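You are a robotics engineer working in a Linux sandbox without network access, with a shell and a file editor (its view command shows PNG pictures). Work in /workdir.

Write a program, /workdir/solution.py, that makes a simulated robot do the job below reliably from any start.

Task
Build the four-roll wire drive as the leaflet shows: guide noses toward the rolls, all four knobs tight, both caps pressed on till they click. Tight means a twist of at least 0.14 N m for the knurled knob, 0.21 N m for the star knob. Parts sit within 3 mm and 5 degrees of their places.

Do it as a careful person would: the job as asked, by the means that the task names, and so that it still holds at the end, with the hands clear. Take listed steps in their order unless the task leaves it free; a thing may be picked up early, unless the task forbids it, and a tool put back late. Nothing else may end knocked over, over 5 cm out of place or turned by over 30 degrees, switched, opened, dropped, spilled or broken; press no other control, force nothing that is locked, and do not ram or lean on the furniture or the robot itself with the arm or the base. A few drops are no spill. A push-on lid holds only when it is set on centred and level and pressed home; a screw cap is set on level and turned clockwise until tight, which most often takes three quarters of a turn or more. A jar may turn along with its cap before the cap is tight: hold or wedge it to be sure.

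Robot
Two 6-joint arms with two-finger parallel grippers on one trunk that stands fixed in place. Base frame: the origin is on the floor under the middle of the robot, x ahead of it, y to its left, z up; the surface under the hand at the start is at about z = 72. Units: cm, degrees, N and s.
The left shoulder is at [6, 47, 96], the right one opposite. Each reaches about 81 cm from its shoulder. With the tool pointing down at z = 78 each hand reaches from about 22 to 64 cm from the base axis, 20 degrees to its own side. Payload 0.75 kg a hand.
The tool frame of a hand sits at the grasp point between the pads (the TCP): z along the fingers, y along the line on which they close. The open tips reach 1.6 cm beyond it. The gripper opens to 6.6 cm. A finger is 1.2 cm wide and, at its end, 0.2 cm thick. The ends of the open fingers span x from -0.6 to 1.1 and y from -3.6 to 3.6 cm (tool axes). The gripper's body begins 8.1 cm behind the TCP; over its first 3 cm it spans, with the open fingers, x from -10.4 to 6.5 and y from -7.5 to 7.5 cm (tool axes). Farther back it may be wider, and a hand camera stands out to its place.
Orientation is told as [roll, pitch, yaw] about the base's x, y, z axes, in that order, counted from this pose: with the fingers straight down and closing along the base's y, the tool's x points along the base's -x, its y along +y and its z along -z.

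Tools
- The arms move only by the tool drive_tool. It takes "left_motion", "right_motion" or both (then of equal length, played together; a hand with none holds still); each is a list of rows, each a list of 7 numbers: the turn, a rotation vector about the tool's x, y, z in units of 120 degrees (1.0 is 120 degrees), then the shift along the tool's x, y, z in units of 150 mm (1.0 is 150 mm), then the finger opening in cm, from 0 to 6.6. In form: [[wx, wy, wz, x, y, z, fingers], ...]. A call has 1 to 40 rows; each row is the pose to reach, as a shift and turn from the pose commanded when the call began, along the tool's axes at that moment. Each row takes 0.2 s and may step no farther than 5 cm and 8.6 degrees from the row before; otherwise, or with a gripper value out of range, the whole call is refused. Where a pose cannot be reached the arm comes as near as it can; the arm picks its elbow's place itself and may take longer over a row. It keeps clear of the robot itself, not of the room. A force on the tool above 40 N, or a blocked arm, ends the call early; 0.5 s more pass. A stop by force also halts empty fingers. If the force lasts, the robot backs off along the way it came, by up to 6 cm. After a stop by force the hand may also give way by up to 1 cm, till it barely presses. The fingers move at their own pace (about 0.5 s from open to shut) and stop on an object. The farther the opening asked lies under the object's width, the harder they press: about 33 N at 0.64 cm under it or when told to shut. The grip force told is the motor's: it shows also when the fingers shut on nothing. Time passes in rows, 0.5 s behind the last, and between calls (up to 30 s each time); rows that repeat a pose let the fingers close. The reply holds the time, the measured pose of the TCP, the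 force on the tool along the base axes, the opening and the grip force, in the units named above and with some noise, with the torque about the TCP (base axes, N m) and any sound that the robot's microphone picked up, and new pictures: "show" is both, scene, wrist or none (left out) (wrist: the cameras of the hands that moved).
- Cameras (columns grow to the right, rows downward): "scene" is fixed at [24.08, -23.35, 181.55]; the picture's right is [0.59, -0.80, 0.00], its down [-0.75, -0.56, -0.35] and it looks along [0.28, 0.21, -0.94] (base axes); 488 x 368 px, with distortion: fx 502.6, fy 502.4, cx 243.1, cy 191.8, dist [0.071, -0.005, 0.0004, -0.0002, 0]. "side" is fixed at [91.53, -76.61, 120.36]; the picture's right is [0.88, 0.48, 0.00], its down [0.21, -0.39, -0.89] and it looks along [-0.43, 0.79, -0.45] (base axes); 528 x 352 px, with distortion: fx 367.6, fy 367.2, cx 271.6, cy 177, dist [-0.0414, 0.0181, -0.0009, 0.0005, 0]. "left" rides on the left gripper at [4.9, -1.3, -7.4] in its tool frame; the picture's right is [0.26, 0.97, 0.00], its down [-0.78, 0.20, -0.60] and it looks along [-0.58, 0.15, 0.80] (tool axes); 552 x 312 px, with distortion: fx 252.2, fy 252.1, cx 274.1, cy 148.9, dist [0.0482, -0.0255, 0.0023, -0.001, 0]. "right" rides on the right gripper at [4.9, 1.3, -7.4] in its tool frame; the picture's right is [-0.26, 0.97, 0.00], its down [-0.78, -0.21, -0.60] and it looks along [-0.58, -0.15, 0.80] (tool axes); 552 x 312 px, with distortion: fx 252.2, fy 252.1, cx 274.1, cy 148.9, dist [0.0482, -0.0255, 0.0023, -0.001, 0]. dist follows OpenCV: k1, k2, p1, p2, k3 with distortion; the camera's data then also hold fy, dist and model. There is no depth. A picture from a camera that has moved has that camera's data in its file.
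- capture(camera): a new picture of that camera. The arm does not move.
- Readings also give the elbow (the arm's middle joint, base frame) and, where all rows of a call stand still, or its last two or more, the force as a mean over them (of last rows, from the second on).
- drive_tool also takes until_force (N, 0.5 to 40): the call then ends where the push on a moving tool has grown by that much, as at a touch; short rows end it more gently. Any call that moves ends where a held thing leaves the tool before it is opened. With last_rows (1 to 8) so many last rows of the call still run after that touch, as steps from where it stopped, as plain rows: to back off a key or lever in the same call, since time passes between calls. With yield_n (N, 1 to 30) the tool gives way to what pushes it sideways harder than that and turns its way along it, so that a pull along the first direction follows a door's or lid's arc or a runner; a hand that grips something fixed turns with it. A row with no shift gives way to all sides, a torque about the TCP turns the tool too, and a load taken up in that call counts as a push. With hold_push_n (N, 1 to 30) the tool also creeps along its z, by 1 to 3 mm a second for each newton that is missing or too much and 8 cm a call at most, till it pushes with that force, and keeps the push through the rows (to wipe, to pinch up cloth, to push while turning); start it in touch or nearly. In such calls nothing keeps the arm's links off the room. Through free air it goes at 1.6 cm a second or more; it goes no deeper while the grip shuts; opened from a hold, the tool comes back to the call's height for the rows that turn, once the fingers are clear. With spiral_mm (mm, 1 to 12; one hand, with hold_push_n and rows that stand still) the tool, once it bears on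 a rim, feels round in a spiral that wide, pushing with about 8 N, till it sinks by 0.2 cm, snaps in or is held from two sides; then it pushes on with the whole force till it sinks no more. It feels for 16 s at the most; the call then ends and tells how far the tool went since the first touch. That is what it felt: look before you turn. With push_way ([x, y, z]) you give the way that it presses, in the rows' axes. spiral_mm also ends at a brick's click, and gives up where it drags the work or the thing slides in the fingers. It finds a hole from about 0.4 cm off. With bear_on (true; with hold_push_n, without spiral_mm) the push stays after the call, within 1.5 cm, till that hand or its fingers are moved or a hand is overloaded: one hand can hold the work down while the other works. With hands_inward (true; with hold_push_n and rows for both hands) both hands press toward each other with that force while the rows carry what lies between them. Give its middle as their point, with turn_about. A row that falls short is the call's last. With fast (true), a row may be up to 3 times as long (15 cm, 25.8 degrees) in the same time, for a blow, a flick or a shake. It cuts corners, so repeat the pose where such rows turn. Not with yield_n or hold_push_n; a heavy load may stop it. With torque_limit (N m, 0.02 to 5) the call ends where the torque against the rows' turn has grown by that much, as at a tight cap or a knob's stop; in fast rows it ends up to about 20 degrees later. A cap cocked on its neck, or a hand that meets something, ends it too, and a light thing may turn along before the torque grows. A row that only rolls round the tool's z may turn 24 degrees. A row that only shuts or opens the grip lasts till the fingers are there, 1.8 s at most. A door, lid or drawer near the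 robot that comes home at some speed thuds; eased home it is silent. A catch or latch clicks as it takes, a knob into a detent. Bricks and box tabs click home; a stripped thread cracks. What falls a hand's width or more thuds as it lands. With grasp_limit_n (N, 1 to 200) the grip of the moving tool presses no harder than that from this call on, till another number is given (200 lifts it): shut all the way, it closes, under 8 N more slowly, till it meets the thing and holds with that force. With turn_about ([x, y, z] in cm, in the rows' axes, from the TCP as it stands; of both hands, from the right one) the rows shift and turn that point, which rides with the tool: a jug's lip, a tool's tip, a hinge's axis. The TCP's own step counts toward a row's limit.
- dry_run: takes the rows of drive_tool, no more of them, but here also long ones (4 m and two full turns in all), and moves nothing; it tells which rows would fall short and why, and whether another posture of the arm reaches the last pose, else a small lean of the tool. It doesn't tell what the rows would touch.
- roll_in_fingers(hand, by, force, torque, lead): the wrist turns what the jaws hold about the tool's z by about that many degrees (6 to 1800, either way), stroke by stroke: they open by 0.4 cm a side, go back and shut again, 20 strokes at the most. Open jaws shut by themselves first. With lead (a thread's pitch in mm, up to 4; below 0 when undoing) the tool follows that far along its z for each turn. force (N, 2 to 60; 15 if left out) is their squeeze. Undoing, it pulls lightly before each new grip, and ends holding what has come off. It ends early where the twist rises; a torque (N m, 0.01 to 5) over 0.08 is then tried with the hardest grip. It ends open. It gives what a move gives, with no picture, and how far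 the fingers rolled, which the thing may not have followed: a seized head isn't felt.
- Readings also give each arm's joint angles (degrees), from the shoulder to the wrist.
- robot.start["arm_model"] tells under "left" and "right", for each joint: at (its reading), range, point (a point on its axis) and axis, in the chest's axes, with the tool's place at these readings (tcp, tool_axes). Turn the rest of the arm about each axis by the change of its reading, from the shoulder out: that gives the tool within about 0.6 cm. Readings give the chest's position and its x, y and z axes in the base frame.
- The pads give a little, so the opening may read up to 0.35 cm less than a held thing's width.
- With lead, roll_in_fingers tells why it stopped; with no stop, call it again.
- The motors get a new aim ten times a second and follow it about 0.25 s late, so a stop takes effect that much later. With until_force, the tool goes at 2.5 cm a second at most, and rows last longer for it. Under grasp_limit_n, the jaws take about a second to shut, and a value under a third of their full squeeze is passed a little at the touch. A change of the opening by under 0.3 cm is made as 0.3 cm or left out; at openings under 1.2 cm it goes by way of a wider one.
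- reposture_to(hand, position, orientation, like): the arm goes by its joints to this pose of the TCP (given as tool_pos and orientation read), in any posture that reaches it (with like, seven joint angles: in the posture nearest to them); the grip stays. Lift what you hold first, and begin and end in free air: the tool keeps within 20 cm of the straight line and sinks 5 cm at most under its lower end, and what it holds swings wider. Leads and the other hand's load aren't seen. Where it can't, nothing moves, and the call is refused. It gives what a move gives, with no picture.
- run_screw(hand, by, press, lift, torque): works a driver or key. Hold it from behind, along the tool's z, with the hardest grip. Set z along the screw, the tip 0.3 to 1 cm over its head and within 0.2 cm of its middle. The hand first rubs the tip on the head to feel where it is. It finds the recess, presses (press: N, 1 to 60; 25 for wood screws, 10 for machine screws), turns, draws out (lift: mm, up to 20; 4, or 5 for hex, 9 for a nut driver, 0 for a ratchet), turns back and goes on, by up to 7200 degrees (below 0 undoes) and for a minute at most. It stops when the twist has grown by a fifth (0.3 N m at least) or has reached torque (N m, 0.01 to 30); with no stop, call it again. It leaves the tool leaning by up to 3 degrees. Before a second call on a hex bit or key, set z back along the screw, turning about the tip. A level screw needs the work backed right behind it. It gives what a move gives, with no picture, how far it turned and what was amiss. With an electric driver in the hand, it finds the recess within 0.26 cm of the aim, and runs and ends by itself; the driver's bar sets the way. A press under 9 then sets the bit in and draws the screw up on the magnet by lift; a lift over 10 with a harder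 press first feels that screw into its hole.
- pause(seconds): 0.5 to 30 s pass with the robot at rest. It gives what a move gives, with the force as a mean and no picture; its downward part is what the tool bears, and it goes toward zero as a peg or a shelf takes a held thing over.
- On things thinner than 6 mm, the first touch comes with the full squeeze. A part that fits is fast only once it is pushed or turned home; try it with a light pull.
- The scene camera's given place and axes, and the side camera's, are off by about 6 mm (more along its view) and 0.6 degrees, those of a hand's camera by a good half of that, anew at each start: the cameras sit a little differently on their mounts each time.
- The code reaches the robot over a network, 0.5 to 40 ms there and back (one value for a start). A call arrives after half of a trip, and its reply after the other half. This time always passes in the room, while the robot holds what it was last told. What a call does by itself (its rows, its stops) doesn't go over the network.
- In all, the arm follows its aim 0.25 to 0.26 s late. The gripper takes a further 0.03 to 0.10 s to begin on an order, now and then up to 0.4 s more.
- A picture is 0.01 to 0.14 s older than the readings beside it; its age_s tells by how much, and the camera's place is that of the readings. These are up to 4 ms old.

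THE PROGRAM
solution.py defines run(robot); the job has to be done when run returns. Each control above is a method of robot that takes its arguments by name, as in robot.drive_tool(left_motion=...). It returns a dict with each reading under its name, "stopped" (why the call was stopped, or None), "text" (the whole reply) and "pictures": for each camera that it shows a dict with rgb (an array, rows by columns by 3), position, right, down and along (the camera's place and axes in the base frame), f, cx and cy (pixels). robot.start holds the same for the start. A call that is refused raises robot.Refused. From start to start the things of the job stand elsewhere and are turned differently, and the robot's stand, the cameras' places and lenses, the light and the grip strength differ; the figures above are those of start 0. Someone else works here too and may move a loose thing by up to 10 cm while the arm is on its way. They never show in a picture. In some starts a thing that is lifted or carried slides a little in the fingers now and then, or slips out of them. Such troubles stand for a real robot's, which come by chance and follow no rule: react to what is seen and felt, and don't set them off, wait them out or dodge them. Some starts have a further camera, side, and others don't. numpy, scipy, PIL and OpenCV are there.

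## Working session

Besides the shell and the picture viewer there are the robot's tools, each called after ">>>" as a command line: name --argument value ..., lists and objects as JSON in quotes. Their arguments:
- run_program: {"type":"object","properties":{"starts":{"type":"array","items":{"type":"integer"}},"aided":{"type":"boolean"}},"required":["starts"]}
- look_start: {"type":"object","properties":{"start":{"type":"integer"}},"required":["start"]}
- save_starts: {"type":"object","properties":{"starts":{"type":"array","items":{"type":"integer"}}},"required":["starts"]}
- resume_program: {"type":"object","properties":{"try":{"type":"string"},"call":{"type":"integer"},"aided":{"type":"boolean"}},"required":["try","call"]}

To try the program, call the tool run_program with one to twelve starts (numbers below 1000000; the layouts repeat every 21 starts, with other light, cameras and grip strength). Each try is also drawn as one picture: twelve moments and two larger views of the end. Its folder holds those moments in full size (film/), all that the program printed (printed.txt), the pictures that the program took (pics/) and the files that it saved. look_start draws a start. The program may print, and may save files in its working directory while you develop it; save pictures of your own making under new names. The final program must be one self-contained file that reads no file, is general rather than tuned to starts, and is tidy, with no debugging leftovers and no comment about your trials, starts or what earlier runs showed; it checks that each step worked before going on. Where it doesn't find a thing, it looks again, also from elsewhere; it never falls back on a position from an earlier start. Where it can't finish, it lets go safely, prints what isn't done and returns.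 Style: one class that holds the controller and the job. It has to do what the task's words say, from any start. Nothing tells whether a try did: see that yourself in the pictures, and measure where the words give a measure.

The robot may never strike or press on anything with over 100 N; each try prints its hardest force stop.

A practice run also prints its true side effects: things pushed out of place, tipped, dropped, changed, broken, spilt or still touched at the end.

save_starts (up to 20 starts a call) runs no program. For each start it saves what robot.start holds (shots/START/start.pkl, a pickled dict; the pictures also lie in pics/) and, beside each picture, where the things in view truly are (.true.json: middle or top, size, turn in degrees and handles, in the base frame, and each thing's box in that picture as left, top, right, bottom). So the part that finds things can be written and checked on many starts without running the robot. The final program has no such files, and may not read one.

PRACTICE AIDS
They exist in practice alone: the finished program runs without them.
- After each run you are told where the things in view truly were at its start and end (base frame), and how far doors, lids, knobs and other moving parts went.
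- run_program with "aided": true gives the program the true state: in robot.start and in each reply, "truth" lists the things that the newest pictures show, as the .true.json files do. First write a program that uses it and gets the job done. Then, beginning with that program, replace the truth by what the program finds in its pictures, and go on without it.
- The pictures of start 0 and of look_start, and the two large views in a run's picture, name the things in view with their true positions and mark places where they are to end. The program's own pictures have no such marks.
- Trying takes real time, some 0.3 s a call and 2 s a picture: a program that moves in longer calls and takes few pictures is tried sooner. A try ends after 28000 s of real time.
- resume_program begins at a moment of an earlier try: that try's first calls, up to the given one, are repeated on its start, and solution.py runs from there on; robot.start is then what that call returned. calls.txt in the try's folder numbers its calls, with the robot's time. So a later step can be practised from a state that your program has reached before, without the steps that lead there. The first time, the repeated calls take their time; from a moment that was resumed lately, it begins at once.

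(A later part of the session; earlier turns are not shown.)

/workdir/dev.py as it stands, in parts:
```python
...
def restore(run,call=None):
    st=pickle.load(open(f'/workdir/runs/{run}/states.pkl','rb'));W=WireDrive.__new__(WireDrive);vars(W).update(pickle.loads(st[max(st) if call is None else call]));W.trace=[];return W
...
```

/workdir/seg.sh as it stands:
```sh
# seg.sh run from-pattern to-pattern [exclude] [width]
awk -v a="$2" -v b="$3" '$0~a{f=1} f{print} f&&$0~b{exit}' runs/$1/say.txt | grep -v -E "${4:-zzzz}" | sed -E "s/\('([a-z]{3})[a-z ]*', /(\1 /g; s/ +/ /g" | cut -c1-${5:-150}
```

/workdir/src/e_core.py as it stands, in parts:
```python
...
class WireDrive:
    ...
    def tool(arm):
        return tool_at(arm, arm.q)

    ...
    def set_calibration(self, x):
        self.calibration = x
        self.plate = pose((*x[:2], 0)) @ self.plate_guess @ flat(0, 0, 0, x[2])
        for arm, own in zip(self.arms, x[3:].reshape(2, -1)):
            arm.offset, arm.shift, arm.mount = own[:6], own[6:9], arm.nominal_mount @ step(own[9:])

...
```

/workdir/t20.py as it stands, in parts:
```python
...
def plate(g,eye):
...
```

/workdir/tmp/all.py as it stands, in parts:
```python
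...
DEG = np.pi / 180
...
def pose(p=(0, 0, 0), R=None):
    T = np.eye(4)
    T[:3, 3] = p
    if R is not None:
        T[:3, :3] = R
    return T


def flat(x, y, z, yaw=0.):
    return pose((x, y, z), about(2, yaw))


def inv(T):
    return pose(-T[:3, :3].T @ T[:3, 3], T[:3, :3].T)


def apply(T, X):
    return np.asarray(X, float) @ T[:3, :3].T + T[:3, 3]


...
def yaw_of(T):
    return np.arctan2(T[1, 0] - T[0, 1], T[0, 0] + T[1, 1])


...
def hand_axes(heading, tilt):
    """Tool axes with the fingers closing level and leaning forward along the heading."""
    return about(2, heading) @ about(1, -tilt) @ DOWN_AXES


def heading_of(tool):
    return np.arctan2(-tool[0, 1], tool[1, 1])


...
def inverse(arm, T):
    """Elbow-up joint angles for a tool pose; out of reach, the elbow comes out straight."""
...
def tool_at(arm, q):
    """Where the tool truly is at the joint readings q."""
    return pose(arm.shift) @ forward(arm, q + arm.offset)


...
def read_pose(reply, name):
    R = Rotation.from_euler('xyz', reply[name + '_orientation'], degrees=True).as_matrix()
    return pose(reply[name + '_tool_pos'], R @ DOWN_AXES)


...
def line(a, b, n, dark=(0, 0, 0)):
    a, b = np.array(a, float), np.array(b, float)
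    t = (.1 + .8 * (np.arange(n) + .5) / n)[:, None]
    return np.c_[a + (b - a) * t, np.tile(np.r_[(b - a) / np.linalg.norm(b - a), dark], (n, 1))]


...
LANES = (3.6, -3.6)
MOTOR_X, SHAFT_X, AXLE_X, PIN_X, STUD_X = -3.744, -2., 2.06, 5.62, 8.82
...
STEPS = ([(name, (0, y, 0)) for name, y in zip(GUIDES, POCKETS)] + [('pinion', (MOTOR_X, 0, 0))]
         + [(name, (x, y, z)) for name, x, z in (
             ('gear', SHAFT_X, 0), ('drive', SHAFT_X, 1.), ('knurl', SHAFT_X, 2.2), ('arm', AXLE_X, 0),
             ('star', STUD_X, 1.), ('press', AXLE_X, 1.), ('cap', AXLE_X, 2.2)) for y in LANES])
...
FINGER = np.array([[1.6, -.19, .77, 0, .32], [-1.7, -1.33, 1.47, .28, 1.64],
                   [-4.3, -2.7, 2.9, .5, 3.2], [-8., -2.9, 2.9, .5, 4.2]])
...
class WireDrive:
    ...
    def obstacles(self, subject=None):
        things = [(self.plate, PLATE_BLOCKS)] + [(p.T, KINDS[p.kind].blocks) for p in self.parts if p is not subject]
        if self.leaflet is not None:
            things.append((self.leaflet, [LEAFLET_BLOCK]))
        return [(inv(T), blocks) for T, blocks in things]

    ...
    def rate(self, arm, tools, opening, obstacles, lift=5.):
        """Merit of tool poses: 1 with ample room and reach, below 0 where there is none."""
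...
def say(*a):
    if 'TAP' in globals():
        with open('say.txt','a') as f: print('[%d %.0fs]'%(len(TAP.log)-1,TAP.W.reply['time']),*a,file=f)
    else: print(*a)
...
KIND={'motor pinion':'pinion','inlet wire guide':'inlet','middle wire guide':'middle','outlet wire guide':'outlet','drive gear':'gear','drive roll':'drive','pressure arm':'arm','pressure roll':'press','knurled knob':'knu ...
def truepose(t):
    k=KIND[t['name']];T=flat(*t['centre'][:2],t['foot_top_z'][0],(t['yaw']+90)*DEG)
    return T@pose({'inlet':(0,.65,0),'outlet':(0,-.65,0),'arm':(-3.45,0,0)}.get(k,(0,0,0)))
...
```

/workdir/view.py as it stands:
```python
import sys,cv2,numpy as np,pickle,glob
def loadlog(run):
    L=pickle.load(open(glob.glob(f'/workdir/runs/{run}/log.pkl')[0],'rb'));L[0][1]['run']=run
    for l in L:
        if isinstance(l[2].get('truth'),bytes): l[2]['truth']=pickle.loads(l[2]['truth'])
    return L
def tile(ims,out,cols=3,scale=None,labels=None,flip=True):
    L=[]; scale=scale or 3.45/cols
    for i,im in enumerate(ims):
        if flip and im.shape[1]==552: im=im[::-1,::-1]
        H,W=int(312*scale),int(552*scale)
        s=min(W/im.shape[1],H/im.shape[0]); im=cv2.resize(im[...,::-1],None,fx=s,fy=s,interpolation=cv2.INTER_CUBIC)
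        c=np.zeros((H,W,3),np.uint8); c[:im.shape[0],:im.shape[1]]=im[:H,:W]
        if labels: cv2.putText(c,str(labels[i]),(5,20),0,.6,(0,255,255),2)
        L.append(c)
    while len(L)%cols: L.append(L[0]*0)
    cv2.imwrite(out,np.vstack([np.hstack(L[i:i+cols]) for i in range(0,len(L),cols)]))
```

```bash
cd /workdir; cat > t69.py <<'E'
import re,sys,glob,collections
D=collections.defaultdict(list)
for f in sorted(glob.glob(f'runs/{sys.argv[1]}_*/say.txt')):
    s=f.split('start')[1].split('/')[0];row=collections.defaultdict(str);st=0
    for l in open(f):
        w=l.split()
        if len(w)>3 and w[2]=='h' and w[3].isdigit(): st=max(st,int(w[3]))
        if 'TRIAL' in l: row[w[3]]+=(str(st) if w[4]=='True' else 'X');st=0
        if 'SETBACK' in l: print(s,l.strip())
    for k in row: D[k].append(f'{s}:{row[k]}')
for k in D: print(k,' '.join(D[k]))
E
python t69.py 022; ./seg.sh 022_start15 "plan arm" "zzz" "hover|plate|survey" 150 | head -64
```

```text
14 [258 784s] SETBACK arm it slipped out of the fingers
15 [231 692s] SETBACK arm it slipped out of the fingers
18 [192 504s] SETBACK arm it slipped out of the fingers
18 [297 867s] SETBACK pinion it slipped out of the fingers
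19 [229 690s] SETBACK arm it is not where it was seen
6 [282 928s] SETBACK pinion it is not seen between the fingers
middle 10:111 13:001 14:101 15:000 16:101 17:110 18:000 19:101 20:010 6:12X
gear 10:1003 13:0010 14:1001 15:0000 16:1000 17:0000 18:0010 19:1001 20:0000 6:0440
arm 10:0001110 13:000X010 14:1XXX11 15:0XXX 16:1001XX2 17:044X110 18:XX1110 19:XXXX 20:01010XX 6:1100XXX
pinion 10:00 13:00 14:10 15:00 16:00 17:00 19:00 20:00
[133 299s] plan arm right 0.95 0.95
[134 304s] second 0.92 186 [ 0.02 0.01 -0.06 -0.07 0.03 -0.16]
[136 307s] down miss [-0.03 0.03 -0.02]
[137 308s] width 0.86 24.9 [0.08 0.08 0.02]
[137 308s] seat merit 0.94
[140 319s] hold 0.85 128 [-0.10 -0.14 0.04 -0.33 0.18 -0.90] [ 1.69 -0.02 2.43]
[143 331s] h 0 [ 0.04 -0.09 1.93 -0.34 -0.16 0.41] 0.07 [-2.9, -2.4, 0.5] 0.3
[144 340s] h 0 [-0.02 -0.03 1.25 -0.20 0.04 0.18] 0.02 [1.9, 0.3, 0.0] -0.2
[145 348s] h 0 [-0.02 -0.01 0.70 -0.20 0.04 0.28] 0.02 [1.1, -0.1, 1.5] 1.3
[146 349s] h 0 [-0.01 -0.04 0.46 -0.15 0.11 0.24] 0.02 [-1.7, -1.7, 0.7] 0.5
[147 350s] h 0 [-0.00 -0.03 -0.00 -0.11 0.17 0.10] 0.02 [-2.5, -4.0, 2.5] 2.3
[147 350s] TRIAL arm True 7 32 [-0.00 -0.03 -0.00 -0.11 0.17 0.10] [(pre [59.4, 1.9, 79.1], -91.0, 1)]
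[151 354s] hold 0.86 120 [-0.03 0.01 0.02 0.70 0.03 2.43] [1.68 0.03 2.46]
[156 370s] h 0 [-0.24 -0.15 2.46 -0.91 0.11 0.52] 0.26 [1.2, 1.9, -0.9] -1.4
[157 378s] h 0 [-0.18 0.02 2.18 -0.44 -0.25 0.62] 0.20 [-2.4, -2.8, 0.2] -0.3
[158 387s] h 0 [-0.06 -0.02 1.84 -0.75 -0.83 0.66] 0.07 [-3.8, -4.9, 0.9] 0.4
[159 396s] h 0 [ 0.06 0.13 1.48 -0.60 -1.46 0.97] 0.22 [-1.7, -1.6, 1.4] 0.9
[160 404s] h 0 [-0.17 0.18 1.00 -0.84 -1.28 1.08] 0.33 [-0.9, -0.8, 4.4] 3.9
[161 413s] h 1 [-0.25 -0.21 0.75 -2.57 -1.43 1.72] 0.26 [-1.3, -1.1, 1.8] 1.3
[162 414s] h 0 [-0.15 -0.08 0.81 -2.17 -1.73 1.71] 0.17 [-3.0, -0.9, 1.8] 1.3
[163 422s] h 1 [ 0.44 -0.26 0.75 -2.18 -2.94 1.63] 0.45 [2.1, 1.2, 3.4] 2.9
[164 431s] h 2 [ 0.11 -0.43 0.49 -1.86 -1.14 0.96] 0.36 [1.0, -0.2, 2.7] 2.2
[165 432s] h 0 [ 0.07 -0.15 0.56 -0.68 -0.89 0.66] 0.11 [-0.1, 0.0, 2.5] 2.0
[166 441s] h 1 [ 0.03 -0.06 0.49 -0.61 -0.64 0.64] 0.03 [1.2, 0.6, 3.9] 3.4
[167 449s] h 2 [-0.02 0.02 0.49 -0.55 -0.89 0.72] 0.09 [2.0, 1.1, 3.0] 2.5
[168 458s] h 3 [ 0.07 -0.15 0.46 -0.61 -0.64 0.54] 0.12 [1.9, 1.9, 3.0] 2.5
[169 466s] h 4 [-0.29 -0.08 0.45 -0.78 0.12 0.58] 0.29 [-1.4, -1.8, 2.3] 1.8
[169 466s] TRIAL arm False 18 113 [-0.29 -0.08 0.45 -0.78 0.12 0.58] [(pre [59.1, 1.2, 80.3], -99.0, 26)]
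[173 470s] hold 0.26 127 [-0.09 -0.06 0.08 -0.55 1.02 1.43] [1.72 0.09 2.35]
[173 470s] wide 0.45 142 [ 0.20 0.17 -0.59 0.42 -0.13 -0.79]
[177 486s] h 0 [-0.11 -0.04 1.88 -0.39 -0.19 0.38] 0.11 [1.2, 0.9, 0.2] -0.6
[178 494s] h 0 [-0.18 -0.07 1.36 -0.60 -0.13 0.42] 0.18 [-4.4, -5.9, 0.7] -0.1
[179 503s] h 0 [-0.08 0.16 1.05 0.11 -0.36 0.39] 0.21 [0.7, 1.5, 0.5] -0.3
[180 504s] h 0 [-0.04 -0.16 0.46 -0.94 -0.59 0.53] 0.12 [-4.3, -4.1, -0.1] -0.9
[181 505s] h 0 [ 0.03 -0.04 0.47 -0.66 -0.70 0.48] 0.03 [-3.6, -3.0, 2.8] 2.0
[182 514s] h 1 [ 0.28 0.08 0.47 -0.07 -1.25 0.61] 0.31 [-0.4, -0.9, 3.8] 3.0
[183 522s] h 2 [-0.07 0.07 0.41 -0.53 -0.70 0.73] 0.16 [1.3, 0.3, 3.6] 2.8
[184 531s] h 3 [ 0.02 -0.18 0.41 -1.03 -0.53 0.72] 0.12 [0.4, -0.1, 4.7] 3.9
[185 539s] h 4 [-0.13 -0.23 0.42 -1.24 -0.15 0.64] 0.22 [-0.4, -1.1, 2.1] 1.3
[185 539s] TRIAL arm False 12 70 [-0.13 -0.23 0.42 -1.24 -0.15 0.64] [(pre [59.3, 1.0, 80.3], -99.0, 27)]
[189 542s] hold 0.46 127 [-0.04 -0.06 0.06 0.18 0.06 1.36] [1.69 0.01 2.39]
[189 542s] wide 0.48 121 [-0.02 -0.07 0.66 -9.19 7.48 -2.24]
[191 555s] h 0 [-0.14 -0.03 1.95 -0.39 -0.19 0.48] 0.14 [1.4, 1.3, 1.4] 1.0
[192 563s] h 0 [-0.06 -0.05 1.40 -0.56 -0.57 0.59] 0.06 [1.3, -0.5, 0.2] -0.2
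[193 572s] h 0 [-0.20 -0.10 0.84 -0.78 -0.20 0.51] 0.20 [-3.3, -4.1, 0.6] 0.2
[194 573s] h 0 [-0.02 0.18 0.62 -0.01 -0.68 0.36] 0.21 [0.5, 0.3, 1.1] 0.7
[195 574s] h 0 [ 0.03 0.00 0.43 -0.52 -1.01 0.66] 0.07 [-2.1, -1.4, 1.3] 0.9
[196 576s] h 0 [ 0.09 0.02 0.43 -0.71 -1.28 0.83] 0.13 [-4.8, -4.8, 5.5] 5.1
[197 584s] h 1 [ 0.14 0.03 0.40 -0.54 -1.21 0.75] 0.17 [-1.1, -1.7, 4.4] 4.0
[198 593s] h 2 [-0.04 -0.00 0.38 -0.84 -0.77 0.77] 0.08 [1.4, 1.7, 4.8] 4.4
[199 601s] h 3 [ 0.07 -0.29 0.34 -1.35 -0.79 0.65] 0.24 [2.5, 1.5, 3.8] 3.4
[200 610s] h 4 [-0.17 -0.25 0.33 -1.24 -0.15 0.64] 0.26 [2.0, 2.3, 1.9] 1.5
[200 610s] TRIAL arm False 11 68 [-0.17 -0.25 0.33 -1.24 -0.15 0.64] [(pre [59.2, 1.0, 80.2], -99.0, 25)]
[205 620s] seat merit 1.00
[207 626s] h 0.96 [-0.07 -0.09 0.77 -0.27 -0.07 0.09] [-1.1, -5.3, 1.8]
[208 627s] h 0.27 [-0.06 -0.08 0.31 -0.35 -0.01 0.09] [-1.1, -5.0, 0.1]
[209 628s] h -0.19 [ 0.09 0.10 0.20 0.07 -0.44 0.04] [-1.7, -5.2, 3.3]
[211 630s] release 3.54 [ 0.12 -0.05 0.02]
[213 648s] first 0.92 98 0.85 [ 0.05 -0.01 -0.12 0.00 0.22 0.17]
[213 648s] plan arm right relay 0.95 0.90
[214 650s] second 0.84 158 [-0.18 -0.09 0.26 0.15 1.02 0.50]
[216 654s] down miss [-0.08 -0.00 -0.09]
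[217 655s] width 0.89 24.7 [-0.06 0.02 -0.07]
[217 655s] seat merit 0.97
```

```bash
cd /workdir && cat > t70.py <<'E'
from dev import *
runs=['021_start%d'%s for s in (0,2,3,4,6,7,8,9,10,11,12)]+['022_start%d'%s for s in (13,14,15,16,17,18,19,20)]
def hold(x,tilt,low=.2):
    R=hand_axes(0,tilt);return pose(np.array([x,0,low])-R@(FINGER[0,2],0,FINGER[0,0]),R)
for run in runs:
    W=restore(run);W.parts=[SimpleNamespace(kind=k,T=W.plate@pose(s)) for k,s in STEPS[:10]];out=[]
    for y in LANES:
        goal=W.plate@pose((AXLE_X,y,0));W.parts=W.parts[:10]+[SimpleNamespace(kind='arm',T=W.plate@pose((AXLE_X,-y,0)))];ob=W.obstacles()
        for x in (2.,3.,4.,5.):
            best=[]
            for a in W.arms:
                ts=np.arange(0,58,3);m=W.rate(a,[goal@hold(x,t*DEG) for t in ts],2.7,ob,3.5);best.append((m.max(),a.name[0],ts[m.argmax()],ts[m>.2]))
            b=max(best,key=lambda b:b[0]);out.append('%5.2f%s%s'%(b[0],b[1],'%d-%d'%(b[3][0],b[3][-1]) if len(b[3]) else '(%d)'%b[2]))
        out.append('|')
    print(run[9:],W.plate[:2,3],' '.join(out))
E
python t70.py
```

```text
0 [54.05 -4.74] -0.27r(48) -0.48r(54) -0.89r(57) -1.47r(57) |  0.99r24-42  0.99r27-45  0.91r30-42  0.50r33-33 |
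2 [54.16 -5.03] -0.24r(48) -0.46r(54) -0.70r(57) -1.22r(57) |  0.99r21-42  0.98r24-45  0.90r27-42  0.73r30-33 |
3 [54.47  5.86]  0.99l21-42  0.99l24-45  0.90l27-42  0.79l30-33 | -0.12l(45) -0.41l(48) -0.59l(54) -1.01l(57) |
4 [54.03 -4.40] -0.41r(48) -0.60r(54) -1.02r(57) -1.62r(57) |  0.99r24-42  0.98r27-45  0.90r30-42  0.44r33-33 |
6 [55.35 -4.16] -0.75r(57) -1.29r(57) -1.70r(3) -1.71r(3) |  0.98r27-42  0.97r30-45  0.21r42-42  0.00r(36) |
7 [53.51 -4.05] -0.34r(48) -0.55r(54) -0.95r(57) -1.52r(57) |  0.98r21-42  0.98r24-45  0.90r30-42  0.61r33-33 |
8 [54.17 -4.02] -0.49r(54) -0.73r(57) -1.25r(57) -1.74l(3) |  0.98r24-42  0.98r27-45  0.86r30-42  0.29r33-33 |
9 [54.17 -4.43] -0.27r(48) -0.48r(54) -0.88r(57) -1.45r(57) |  0.99r21-42  0.98r24-45  0.90r30-42  0.61r33-33 |
10 [53.64 -4.54] -0.37r(48) -0.57r(54) -0.97r(57) -1.53r(57) |  0.98r21-42  0.98r27-45  0.90r30-42  0.56r33-33 |
11 [54.45 -4.34] -0.65r(57) -1.13r(57) -1.76r(57) -1.79l(3) |  0.98r27-42  0.98r30-45  0.47r33-42  0.00r(36) |
12 [53.99 -4.37] -0.47r(48) -0.61r(57) -1.08r(57) -1.68r(57) |  0.98r24-42  0.98r27-45  0.90r30-42  0.42r33-33 |
13 [53.43 -4.79] -0.24r(48) -0.47r(54) -0.64r(57) -1.14r(57) |  0.99r21-42  0.98r24-45  0.98r27-42  0.88r30-33 |
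14 [54.15 -4.50] -0.37r(48) -0.57r(54) -0.98r(57) -1.61r(57) |  0.99r24-42  0.99r27-45  0.91r30-42  0.42r33-33 |
15 [54.44  5.29]  0.98l21-42  0.98l24-45  0.90l30-42  0.61l33-33 | -0.24l(48) -0.46l(54) -0.73l(57) -1.27l(57) |
16 [54.60 -4.38] -0.49r(54) -0.68r(57) -1.18r(57) -1.73l(3) |  0.99r24-42  0.98r27-45  0.81r30-42  0.24r33-33 |
17 [54.07 -3.57] -0.60r(57) -1.06r(57) -1.65r(57) -1.78l(3) |  0.98r27-42  0.98r30-45  0.56r33-42  0.00r(36) |
18 [53.73 -4.68] -0.16r(45) -0.45r(48) -0.58r(57) -1.05r(57) |  0.99r21-42  0.99r24-45  0.98r27-42  0.89r30-33 |
19 [53.92 -4.68] -0.09r(45) -0.37r(48) -0.56r(54) -0.97r(57) |  0.99r21-42  0.98r24-45  0.98r27-42  0.90r30-33 |
20 [54.43 -4.70] -0.49r(54) -0.69r(57) -1.18r(57) -1.79l(3) |  0.98r24-42  0.98r27-45  0.88r30-42  0.33r33-33 |
```

```bash
cd /workdir && cat > t71.py <<'E'
import sys
from dev import *
def trace(run,name='arm',only=None):
    L=loadlog(run);W=restore(run);y0=5.5 if W.plate[1,3]>0 else -4.5;P=flat(54,y0,77.5);line=None;out=[]
    for i,e in enumerate(L):
        if not e[3] or e[3]['note']!='insert '+name or e[0]!='drive_tool': continue
        k=[j for j in (0,1) if e[3]['held'][j]]
        if not k: continue
        a=W.arms[k[0]];W.set_calibration(e[3]['cal']);tool=inv(W.plate)@tool_at(a,inverse(a,read_pose(e[2],a.name)));T=tool@e[3]['held'][k[0]][1];yl=3.6*np.sign(T[1,3])
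        n=len(e[1].get(a.name+'_motion',[]))
        ts=[t for t in e[2].get('truth',[]) if KIND[t['name']]==name]
        if not ts: continue
        t=min(ts,key=lambda t:np.linalg.norm(truepose(t)[:3,3]-(P@T)[:3,3]));m=apply(T,(5.16,0,0))-(7.22,yl,0)
        s=f" [{m[0]*100:.0f},{m[1]*100:.0f},{m[2]*100:.0f} y{yaw_of(T)/DEG:.1f}|{(t['centre'][0]-59.5)*10:.0f},{(t['centre'][1]-y0-yl)*10:.0f} {t['yaw']+90:.0f}/{t['tilt']}]"
        if n==6 and not e[1].get('until_force'): line=[f"{run[9:]} {i} {'LR'[k[0]]}{'+' if yl>0 else '-'} hd{heading_of(tool)/DEG:.0f} t{np.arccos(-tool[2,2])/DEG:.0f}:",s]
        elif line and n==40 and len(line)<5:
            if len(line)==2: out.append(line)
            line.append(s)
    for l in out: print(''.join(l))
for s in sys.argv[2:]: trace(f'{sys.argv[1]}_start{s}')
E
python t71.py 022 13 14 15 16 17 18 19 20 6
```

```text
13 157 R- hd41 t19: [5,3,253 y-0.2|0,0 0/1] [-10,-7,180 y-0.2|-1,0 0/1] [-7,-18,122 y-0.1|-1,0 2/0] [-8,-8,85 y-0.3|0,0 1/0]
13 168 R- hd41 t19: [-1,-2,278 y-0.0|0,0 0/1] [-9,-3,165 y-0.0|-1,0 0/1] [-9,-1,127 y-0.1|-1,0 1/1] [-10,-12,78 y-0.3|-1,0 1/1]
13 182 R- hd41 t18: [-6,-7,260 y-0.0|-1,-1 0/1] [-16,-17,181 y0.0|-2,-1 2/2] [-10,-9,137 y-0.1|-1,-1 0/2] [-8,-7,71 y-0.1|-1,-1 0/2]
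13 195 R- hd41 t17: [3,1,258 y0.0|1,0 0/1] [-31,10,172 y0.1|-3,3 3/4] [16,3,156 y0.2|1,3 4/6] [-22,-8,123 y0.2|-2,2 6/10]
13 227 R+ hd71 t36: [7,-11,259 y-0.3|1,-1 0/0] [-11,19,200 y0.1|-1,2 0/1] [-8,-15,121 y0.3|-1,-1 2/2] [-4,-1,74 y0.4|-1,0 1/2]
13 238 R+ hd71 t35: [-14,2,258 y0.0|-1,0 0/0] [-8,-3,175 y0.3|-1,-1 0/1] [-5,-8,115 y0.3|-1,-1 1/2] [-8,-8,49 y0.1|-1,-1 1/2]
13 249 R+ hd71 t36: [12,-15,249 y-0.1|1,-2 0/1] [-8,14,168 y0.2|-1,1 0/1] [-6,2,105 y0.2|-1,0 0/0]
14 156 R- hd50 t19: [-2,-3,255 y0.0|-1,0 0/1] [-17,-3,187 y0.4|-2,-1 -1/2] [-9,5,147 y0.4|-1,0 -1/4] [2,13,116 y0.6|-1,0 -2/4]
14 168 R- hd51 t20: [2,3,260 y0.1|0,0 0/1] [-13,13,174 y0.5|-2,1 -1/3] [-15,-8,122 y0.5|-2,-1 0/8] [-6,8,92 y0.7|-2,-1 -1/10]
14 201 R- hd53 t14: [-4,-8,241 y-0.1|-2,-8 -8/24] [-26,-11,107 y0.3|-4,-8 -8/24] [-13,-4,79 y0.5|-3,-7 -7/24] [-20,24,33 y0.7|-4,-4 -7/24]
14 234 R+ hd51 t36: [15,2,286 y-0.1|1,0 0/0] [-32,9,185 y0.4|-3,0 0/2] [-10,-18,126 y0.7|-1,-1 1/4] [-4,0,94 y0.5|-1,-1 0/2]
14 246 R+ hd52 t35: [1,1,259 y-0.1|0,0 0/0] [-16,7,192 y0.4|-2,1 0/2] [-8,-17,120 y0.3|-1,-1 1/4] [-1,2,94 y0.2|-1,0 -1/3]
15 142 R- hd51 t36: [-5,-11,241 y0.0|-1,0 0/0] [4,-5,194 y0.4|0,0 1/1] [-2,-2,124 y0.2|-1,0 0/1] [-2,1,69 y0.3|-1,0 -1/1]
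15 155 R- hd48 t37: [11,14,388 y-0.1|2,4 2/1] [-24,-10,245 y0.5|-2,2 2/1] [-18,8,220 y0.6|-1,3 2/1] [-6,4,192 y0.7|0,3 2/3]
15 176 R- hd48 t36: [-2,-5,277 y-0.0|-1,-8 -10/27] [-11,-1,190 y0.4|-2,-7 -9/27] [-18,-3,137 y0.4|-3,-7 -9/27] [-8,20,108 y0.4|-2,-5 -9/27]
15 190 R- hd49 t36: [-10,-1,260 y0.1|-2,-8 -9/28] [-14,1,197 y0.5|-2,-7 -9/28] [-6,0,145 y0.6|-2,-7 -9/28] [-20,-6,86 y0.5|-3,-8 -9/27]
16 138 R- hd31 t17: [-6,1,232 y0.1|0,1 0/1] [-18,-16,147 y-0.2|-1,-1 1/1] [-16,5,113 y-0.1|-1,0 -1/2] [-6,8,74 y-0.0|0,0 -2/1]
16 148 R- hd30 t18: [-12,-5,232 y-0.1|0,0 0/1] [-18,-7,156 y-0.1|-1,0 0/1] [-14,4,97 y0.0|-1,0 -1/1]
16 158 R- hd31 t18: [-16,3,225 y0.2|-1,1 0/1] [-19,-9,174 y-0.3|-1,0 0/2] [-5,8,133 y-0.1|0,1 -1/2] [-12,-1,78 y-0.2|0,0 -1/1]
16 169 R- hd32 t19: [-3,-9,240 y-0.0|0,0 0/1] [-12,-8,178 y-0.2|0,0 0/2] [-15,1,126 y-0.2|-1,1 -1/1] [-7,-2,67 y-0.1|0,0 -1/0]
16 188 R+ hd21 t42: [-5,6,258 y0.2|0,1 0/0] [-22,10,171 y0.1|-2,4 4/4] [-15,3,126 y0.4|-1,3 5/8] [-6,5,98 y0.5|0,4 6/12]
16 203 R+ hd21 t42: [0,6,260 y0.2|-2,9 15/21] [-20,-1,164 y-0.0|-4,8 15/21] [-20,-1,114 y0.3|-4,8 15/21] [-7,8,81 y0.5|-3,9 15/21]
16 217 R+ hd21 t42: [-5,1,252 y-0.1|-3,9 15/21] [-19,7,177 y0.0|-4,10 15/21] [-23,6,122 y0.2|-4,9 16/20] [-12,-12,70 y0.4|-3,8 16/20]
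17 148 R- hd50 t19: [3,-1,258 y-0.2|0,-1 0/1] [-9,-2,170 y0.1|-1,0 1/1] [-7,2,131 y0.3|-1,0 1/1] [-6,3,80 y0.3|-1,0 1/2]
17 159 R- hd50 t17: [-2,-11,259 y-0.2|0,-2 0/1] [-22,14,176 y0.3|-3,-1 -2/4] [-14,13,137 y0.6|-2,-1 -1/7] [-11,-1,86 y0.8|-2,-1 0/8]
17 174 R- hd50 t12: [-24,-19,212 y-0.2|-3,-3 0/0] [-27,-10,133 y0.3|-3,-2 0/9] [-8,15,104 y0.6|-2,-1 -1/10] [-11,-1,47 y0.8|-2,-2 1/12]
17 193 R- hd50 t6: [-190,-152,275 y-0.5|-19,-16 -1/1] [-37,-17,159 y-0.7|-4,-4 -2/9] [12,11,125 y-0.6|-1,-2 -1/16] [-9,8,90 y-0.4|-3,-3 0/21]
17 224 R+ hd32 t36: [2,-11,268 y-0.3|0,-1 0/1] [-20,-7,164 y-0.2|-2,-1 0/4] [-17,-3,111 y0.3|-2,-1 0/5] [-12,5,74 y0.4|-1,0 -1/5]
17 235 R+ hd32 t35: [3,-17,237 y-0.2|0,-2 0/0] [-20,-0,172 y-0.1|-2,0 0/4] [-15,7,139 y0.3|-2,0 -1/4] [-12,1,95 y0.6|-1,0 0/6]
17 247 R+ hd34 t31: [4,-2,257 y-0.0|0,0 0/1] [-18,-4,180 y-0.1|-2,-1 0/3] [-10,-3,134 y0.1|-1,-1 0/3] [-7,-0,75 y-0.0|-1,0 0/3]
18 146 R- hd29 t18: [-10,-3,232 y0.0|-1,-1 0/0] [-36,-25,157 y-0.2|-3,-2 0/5] [-6,2,130 y-0.1|0,0 0/9] [-29,30,89 y0.1|-3,1 -3/11]
18 162 R- hd34 t4: [-146,-95,162 y0.2|-16,-11 1/6] [-5,10,242 y0.2|-3,-1 1/11] [-16,-7,139 y0.1|-4,-3 2/13] [2,28,72 y-0.1|-3,0 2/20]
18 181 R- hd33 t12: [-615,-499,24 y-0.1|-61,-52 -2/8] [25,-19,142 y-1.0|-2,-14 -17/1]
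18 256 R+ hd40 t30: [-5,2,230 y0.0|-11,-24 -43/22] [-30,-11,153 y-0.0|-13,-26 -43/22] [-18,1,110 y0.1|-12,-24 -42/22] [9,-23,49 y0.1|-9,-27 -43/21]
18 270 R+ hd40 t30: [-9,-12,218 y0.1|-12,-26 -47/0] [-20,-7,168 y0.0|-13,-26 -47/0] [-30,-12,97 y0.1|-14,-26 -47/0] [-15,-13,32 y0.4|-12,-26 -46/1]
18 282 R+ hd40 t30: [-5,-7,239 y0.1|-11,-26 -47/0] [-30,-17,156 y0.1|-13,-27 -46/0] [6,6,141 y0.2|-10,-25 -46/1] [-8,4,85 y0.2|-11,-25 -46/0]
19 154 R- hd40 t11: [-14,-4,253 y0.0|-1,0 0/0] [-38,-10,105 y0.2|-3,1 3/11] [6,20,82 y0.1|0,5 5/16] [-24,-23,79 y0.1|-3,1 6/19]
19 172 R- hd40 t11: [-11,-23,144 y-0.2|-2,0 6/24] [9,12,169 y-0.2|-1,3 6/24] [-29,-11,75 y-0.2|-4,1 6/23] [-10,19,51 y-0.0|-2,4 7/24]
19 189 R- hd40 t11: [-29,-4,234 y-0.0|-4,2 7/23] [-21,-17,108 y-0.1|-3,1 7/23] [4,5,129 y0.0|-1,3 7/24] [-11,-3,66 y0.0|-2,2 7/23]
19 206 R- hd40 t11: [-19,-23,150 y0.0|-3,0 7/21] [-24,-9,81 y-0.1|-3,2 7/21] [-8,7,104 y-0.2|-2,3 7/22] [-5,12,39 y-0.1|-2,3 7/23]
20 150 R- hd60 t19: [1,-4,233 y-0.1|-1,-1 0/1] [-4,-14,170 y0.2|-1,-1 2/1] [-3,2,135 y0.2|-1,0 0/1] [6,-6,73 y0.1|0,0 1/1]
20 160 R- hd59 t19: [-5,2,248 y-0.0|-1,0 0/0] [-12,18,194 y0.5|-2,2 1/3] [-4,-10,114 y0.4|-1,-1 1/3] [-3,-8,47 y0.5|-1,-1 1/2]
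20 172 R- hd59 t19: [-2,-0,254 y0.1|-1,-1 0/1] [-16,4,184 y0.3|-2,0 1/2] [-8,-9,124 y0.3|-1,-1 1/2] [1,-3,93 y0.2|0,0 1/2]
20 184 R- hd58 t19: [1,-7,249 y-0.1|0,-1 0/0] [-12,-8,174 y0.4|-1,-1 0/3] [-5,-1,117 y0.4|-1,0 0/2] [-5,-4,71 y0.3|-1,0 1/2]
20 206 R+ hd31 t30: [1,-4,251 y0.0|0,0 0/0] [-13,-6,168 y-0.0|-1,0 0/1] [-10,3,123 y0.0|-1,0 0/1] [-10,4,89 y0.2|-1,0 -1/1]
20 216 R+ hd31 t29: [-8,-7,252 y0.1|-1,-1 0/0] [-14,-13,170 y-0.0|-2,-1 0/3] [-20,11,141 y0.0|-2,0 -2/6] [-9,33,122 y0.6|-1,1 -3/6]
6 171 R- hd53 t19: [-13,4,250 y0.0|0,2 0/1] [-18,-6,170 y0.5|-1,0 0/1] [-10,12,130 y0.4|0,1 -2/1] [-14,1,65 y0.5|-1,0 -1/1]
6 185 R- hd55 t19: [-12,5,256 y0.2|0,2 0/1] [-24,17,184 y0.5|-1,3 0/2] [-19,-2,116 y0.6|-1,0 -1/3] [-10,17,115 y1.0|-1,1 -3/4]
6 198 R- hd56 t16: [-1,-2,253 y0.0|0,0 0/1] [-8,-5,170 y0.3|-1,0 0/1] [-2,3,123 y0.3|-1,0 -1/1] [-4,-10,78 y0.3|-1,0 1/1]
6 208 R- hd57 t16: [-7,-9,218 y0.1|-2,0 0/1] [-4,2,175 y0.3|-1,1 -1/3] [-8,-3,118 y0.2|-1,1 -1/2] [-7,-14,60 y0.2|-1,0 0/2]
6 227 R+ hd61 t36: [-0,-1,263 y-0.2|0,1 0/0] [-11,7,179 y0.3|-1,2 1/3] [-17,17,147 y0.7|-1,4 2/8] [-1,6,107 y0.8|0,3 3/14]
6 240 R+ hd61 t36: [5,-14,259 y-0.1|0,2 9/34] [-26,5,162 y0.2|-3,4 9/34] [-4,-4,121 y-0.0|-1,3 9/34] [-15,-5,58 y0.4|-2,2 10/33]
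6 256 R+ hd61 t36: [2,11,268 y-0.1|0,5 11/34] [-17,-10,157 y0.2|-2,3 11/33] [-19,1,117 y0.0|-2,4 11/33] [-19,9,71 y0.1|-2,5 11/33]
```

```bash
cd /workdir && for s in 9 10; do grep -n -E "SETBACK|DONE" runs/021_start$s/say.txt | tail -22 | cut -c1-80 | awk '{printf "%s %s %s %s| ", $1,$3,$4,$6}'; echo; done; ./seg.sh 021_start9 "plan arm" "zzz" "hover|plate|survey|  h " 170 | head -60
```

```text
41:[42 DONE inlet | 96:[99 DONE middle | 134:[137 DONE outlet | 158:[159 DONE pinion | 183:[181 DONE gear | 243:[242 DONE gear | 272:[268 DONE drive | 296:[290 DONE drive | 343:[361 DONE knurl | 388:[430 DONE knurl | 430:[468 SETBACK arm did| 462:[505 SETBACK arm slipped| 510:[564 SETBACK arm did| 539:[597 SETBACK arm did| 568:[630 SETBACK arm did| 634:[704 SETBACK arm did| 651:[724 SETBACK arm did| 681:[758 SETBACK arm did| 709:[790 SETBACK arm did| 738:[821 SETBACK arm did| 
44:[45 DONE inlet | 77:[77 DONE middle | 113:[112 DONE outlet | 135:[132 DONE pinion | 186:[183 DONE gear | 254:[253 SETBACK gear did| 346:[350 DONE gear | 374:[376 DONE drive | 401:[402 DONE drive | 458:[482 DONE knurl | 507:[555 DONE knurl | 539:[582 DONE arm | 564:[605 DONE arm | 660:[771 DONE star | 717:[859 DONE star | 791:[929 SETBACK press grip| 817:[955 DONE press | 819:[957 SETBACK press is| 844:[992 SETBACK press is| 869:[1025 SETBACK press is| 
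[431 1304s] plan arm right 0.84 0.84
[432 1308s] second 0.89 189 [-0.00 -0.02 0.08 0.10 0.27 -0.11]
[434 1311s] down miss [0.04 0.05 0.06]
[435 1312s] width 0.86 33.5 [0.15 0.14 0.10]
[435 1312s] seat merit 0.90
[438 1322s] hold 0.8 135 [ 0.05 0.10 -0.04 0.66 -0.09 -2.43] [1.66 0.01 2.56]
[447 1334s] STOPPED stopped in row 2 (right hand): it sank and bears again, or is held from two sides; the commanded pose is now the measured one []
[447 1339s] spiral [ 0.07 0.80 1.00 0.89 -1.85 1.02] ['the right tool went since the first touch: [-0.01, 0.31, -0.57]', 'stopped in row 2 (right hand): it sank and bears
[449 1340s] STOPPED stopped in row 2 (right hand): it sank and bears again, or is held from two sides; the commanded pose is now the measured one []
[449 1352s] spiral [ 0.29 1.59 0.62 1.69 -3.32 2.02] ['the right tool went since the first touch: [0.05, 0.54, -0.53]', 'stopped in row 2 (right hand): it sank and bears 
[452 1370s] STOPPED stopped in row 2 (right hand): the force on the tool changed by as much as was asked; the commanded pose now lies on the row's line, as far along as t
[452 1370s] spiral [ 0.47 2.01 -0.10 3.47 -2.17 5.71] ["stopped in row 2 (right hand): the force on the tool changed by as much as was asked; the commanded pose now lies 
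[452 1370s] seated [ 0.47 2.01 -0.10 3.47 -2.17 5.71] [(inl [54.0, 2.9, 78.8], -91.0, 0), (mid [54.0, -4.5, 78.8], 90.0, 0), (dri [51.9, -0.9, 78.0], -170.0, 0), (dri [51
[454 1373s] release 1.73 [ 0.07 -0.22 -0.02]
[457 1375s] confirm 0.36 110 [ 0.18 0.38 0.20 -0.12 -0.33 0.41] [(inl [54.0, 2.9, 78.8], -91.0, 0), (mid [54.0, -4.5, 78.8], 90.0, 0), (dri [51.9, -0.9, 78.0], -170.0, 0)
[461 1382s] down miss [-0.01 0.01 0.09]
[462 1383s] width 0.88 32.8 [-0.03 0.06 0.06]
[464 1386s] seat merit 0.62
[468 1399s] hold 0.33 153 [-0.02 0.01 0.04 1.77 -1.20 -0.72] [3.24 0.03 1.17]
[468 1399s] wide 0.52 139 [ 0.14 0.36 0.59 -2.50 0.92 -1.14]
[468 1399s] SETBACK arm it did not go onto its place
[471 1407s] seat merit 0.98
[479 1424s] release 3.5300000000000002 [-0.02 0.01 -0.01]
[482 1436s] first 0.95 96 0.98 [-0.06 0.10 -0.17 0.01 0.01 -0.44]
[482 1436s] plan arm right 0.84 0.84
[483 1441s] second 0.88 189 [ 0.01 0.00 0.02 0.32 -0.05 -0.41]
[486 1446s] down miss [ 0.04 0.11 -0.03]
[487 1447s] width 0.86 33.0 [ 0.07 0.15 -0.04]
[487 1447s] seat merit 0.78
[490 1458s] hold 0.87 140 [ 0.01 -0.10 0.02 -0.59 -0.28 -0.01] [ 1.72 -0.00 2.27]
[497 1468s] STOPPED stopped in row 2 (right hand): it sank and bears again, or is held from two sides; the commanded pose is now the measured one []
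[497 1472s] spiral [ 0.28 0.59 1.30 0.96 -1.99 0.53] ['the right tool went since the first touch: [-0.01, 0.31, -0.62]', 'stopped in row 2 (right hand): it sank and bears
[500 1490s] STOPPED stopped in row 1 (right hand): the force on the tool changed by as much as was asked; the commanded pose now lies on the row's line, as far along as t
[500 1491s] spiral [ 0.08 0.67 0.49 1.93 -2.24 3.01] ["stopped in row 1 (right hand): the force on the tool changed by as much as was asked; the commanded pose now lies o
[503 1508s] STOPPED stopped in row 1 (right hand): the force on the tool changed by as much as was asked; the commanded pose now lies on the row's line, as far along as t
[503 1509s] spiral [ 0.13 0.94 0.63 3.21 -3.20 5.55] ["stopped in row 1 (right hand): the force on the tool changed by as much as was asked; the commanded pose now lies o
[505 1512s] SETBACK arm it slipped out of the fingers
[542 1648s] first 0.95 62 0.91 [ 0.79 1.92 0.09 0.02 0.08 -10.09]
[542 1648s] plan arm left relay 0.84 1.10
[543 1650s] second 0.92 152 [-0.03 0.03 -0.02 -0.09 0.01 0.18]
[546 1656s] down miss [ 0.01 0.17 -0.17]
[547 1657s] width 0.88 32.7 [ 0.01 0.13 -0.16]
[547 1657s] seat merit 1.00
[553 1667s] release 3.5300000000000002 [-0.00 -0.02 0.01]
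[556 1681s] first 0.95 96 0.74 [ 0.09 0.12 -0.17 -0.04 0.26 -1.27]
[556 1681s] plan arm right 0.84 0.64
[557 1685s] second 0.84 184 [-0.01 -0.07 0.14 -0.28 0.19 0.32]
[559 1688s] down miss [ 0.00 0.08 -0.01]
[560 1689s] width 0.88 32.9 [ 0.10 0.16 -0.01]
[560 1689s] seat merit 0.70
[564 1705s] hold 0.36 158 [ 0.02 0.08 -0.09 2.24 -0.46 -2.21] [ 1.60 -0.00 2.57]
[564 1705s] wide 0.46 172 [ 0.01 -0.03 -0.24 -12.69 2.31 -1.09]
[564 1705s] SETBACK arm it did not go onto its place
[567 1714s] seat merit 0.98
[574 1731s] release 3.5100000000000002 [ 0.00 -0.01 0.00]
[576 1744s] first 0.87 69 0.7 [ -0.08 -0.10 -0.15 0.00 0.20 -11.05]
[576 1744s] plan arm right relay 0.84 1.09
[577 1746s] second 0.87 105 [ 0.01 -0.04 0.07 0.25 0.13 0.30]
[579 1749s] down miss [-0.20 -0.17 -0.10]
[580 1750s] width 0.88 33.1 [-0.25 -0.16 -0.13]
```

```bash
cd /workdir && ./seg.sh 022_start6 "plan middle" "plan gear" "plate|survey" 150 | tail -42
```

```text
[36 131s] first 0.98 40 0.68 [ 0.22 -0.11 -0.03 0.17 0.02 -0.20]
[36 131s] plan middle right 0.97 0.97
[37 135s] second 0.88 88 [ 0.00 0.02 -0.03 0.28 -0.09 0.20]
[38 136s] hover [-0.04 -0.02 0.02]
[39 138s] down miss [-0.03 -0.03 -0.04]
[40 139s] width 1.06 33.0 [-0.02 -0.01 -0.05]
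[40 139s] seat merit 0.97
[43 151s] hold 0.79 84 [ 0.00 -0.15 -0.00 -1.37 -0.62 0.21] [ 1.59 -0.02 2.31]
[44 153s] hover [ 0.09 -0.04 -0.00]
[45 154s] h 0 [-0.05 -0.00 0.53 0.29 -0.14 -0.01] 0.05 [0.9, 0.3, 0.8] -0.2
[46 155s] h 0 [ 0.00 -0.01 0.49 0.39 -0.15 0.09] 0.01 [-6.8, -6.3, 7.2] 6.2
[47 164s] h 1 [-0.01 -0.15 -0.02 0.08 0.18 0.02] 0.15 [-0.1, -2.0, 4.9] 3.9
[47 164s] TRIAL middle True 4 13 [-0.01 -0.15 -0.02 0.08 0.18 0.02] [(mid [54.0, -4.5, 78.8], -90.0, 1)]
[51 166s] hold 0.82 85 [-0.02 -0.05 0.07 -0.43 0.38 -0.35] [1.58 0.01 2.22]
[52 168s] hover [ 0.17 -0.07 0.05]
[53 170s] hover [-0.20 0.01 -0.11]
[54 172s] hover [ 0.03 -0.01 0.03]
[55 173s] h 0 [-0.06 -0.06 0.55 -0.04 0.03 0.22] 0.09 [-3.8, -3.3, 3.3] 3.0
[56 174s] h 0 [ 0.02 -0.10 0.53 0.15 -0.14 0.18] 0.10 [-3.1, -4.9, 6.0] 5.7
[57 183s] h 1 [ 0.03 -0.11 0.51 0.25 0.03 0.20] 0.11 [-3.1, -3.9, 7.9] 7.6
[58 192s] h 2 [ 0.01 -0.20 0.03 -0.07 0.27 0.07] 0.20 [2.7, -0.2, 2.5] 2.2
[58 192s] TRIAL middle True 7 25 [ 0.01 -0.20 0.03 -0.07 0.27 0.07] [(mid [54.0, -4.5, 78.8], -90.0, 1)]
[62 194s] hold 0.79 83 [-0.02 -0.08 -0.01 -2.39 0.24 0.23] [1.65 0.07 2.20]
[62 194s] wide 0.79 81 [-0.02 -0.12 -0.02 -1.23 0.16 -0.04]
[63 198s] hover [0.11 0.04 0.29]
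[64 200s] hover [0.03 0.12 0.04]
[65 201s] hover [0.04 0.02 0.04]
[66 202s] h 0 [-0.01 0.01 0.56 0.01 -0.23 0.19] 0.01 [0.3, -0.4, 2.9] 1.7
[67 204s] h 0 [-0.01 0.05 0.56 0.29 -0.22 0.17] 0.06 [-0.5, -2.7, 6.6] 5.4
[68 212s] h 1 [-0.05 0.31 0.56 0.50 -0.29 0.32] 0.32 [0.9, -0.9, 4.0] 2.8
[69 221s] h 2 [-0.09 0.25 0.57 -0.26 -0.92 0.80] 0.26 [-0.2, -0.7, 5.8] 4.6
[70 229s] h 3 [-0.07 0.20 0.57 -0.54 -1.29 1.26] 0.21 [0.9, -1.0, 7.6] 6.4
[71 238s] h 4 [-0.05 0.10 0.60 -1.20 -1.49 1.29] 0.12 [-1.4, -1.3, 6.3] 5.1
[71 238s] TRIAL middle False 9 44 [-0.05 0.10 0.60 -1.20 -1.49 1.29] [(mid [54.0, -4.1, 79.4], -89.0, 3)]
[76 248s] seat merit 0.98
[78 256s] h 0.70 [ 0.04 -0.02 0.72 -0.17 0.21 0.25] [-2.7, -3.9, 1.6]
[79 257s] h 0.22 [ 0.02 0.00 0.20 -0.20 0.15 0.35] [-1.7, -2.8, 1.0]
[80 258s] h -0.30 [ 0.09 -0.03 -0.13 -0.31 0.08 0.27] [-2.4, -4.0, 2.9]
[81 259s] h -0.63 [ 0.15 -0.05 -0.14 -0.10 -0.00 0.22] [-3.6, -6.7, 10.7]
[83 261s] release 3.7100000000000004 [ 0.01 -0.00 0.00]
[87 280s] first 0.9 70 0.67 [ 0.11 0.13 0.17 -0.10 0.03 0.08]
[87 280s] plan gear left 1.00 1.00
```

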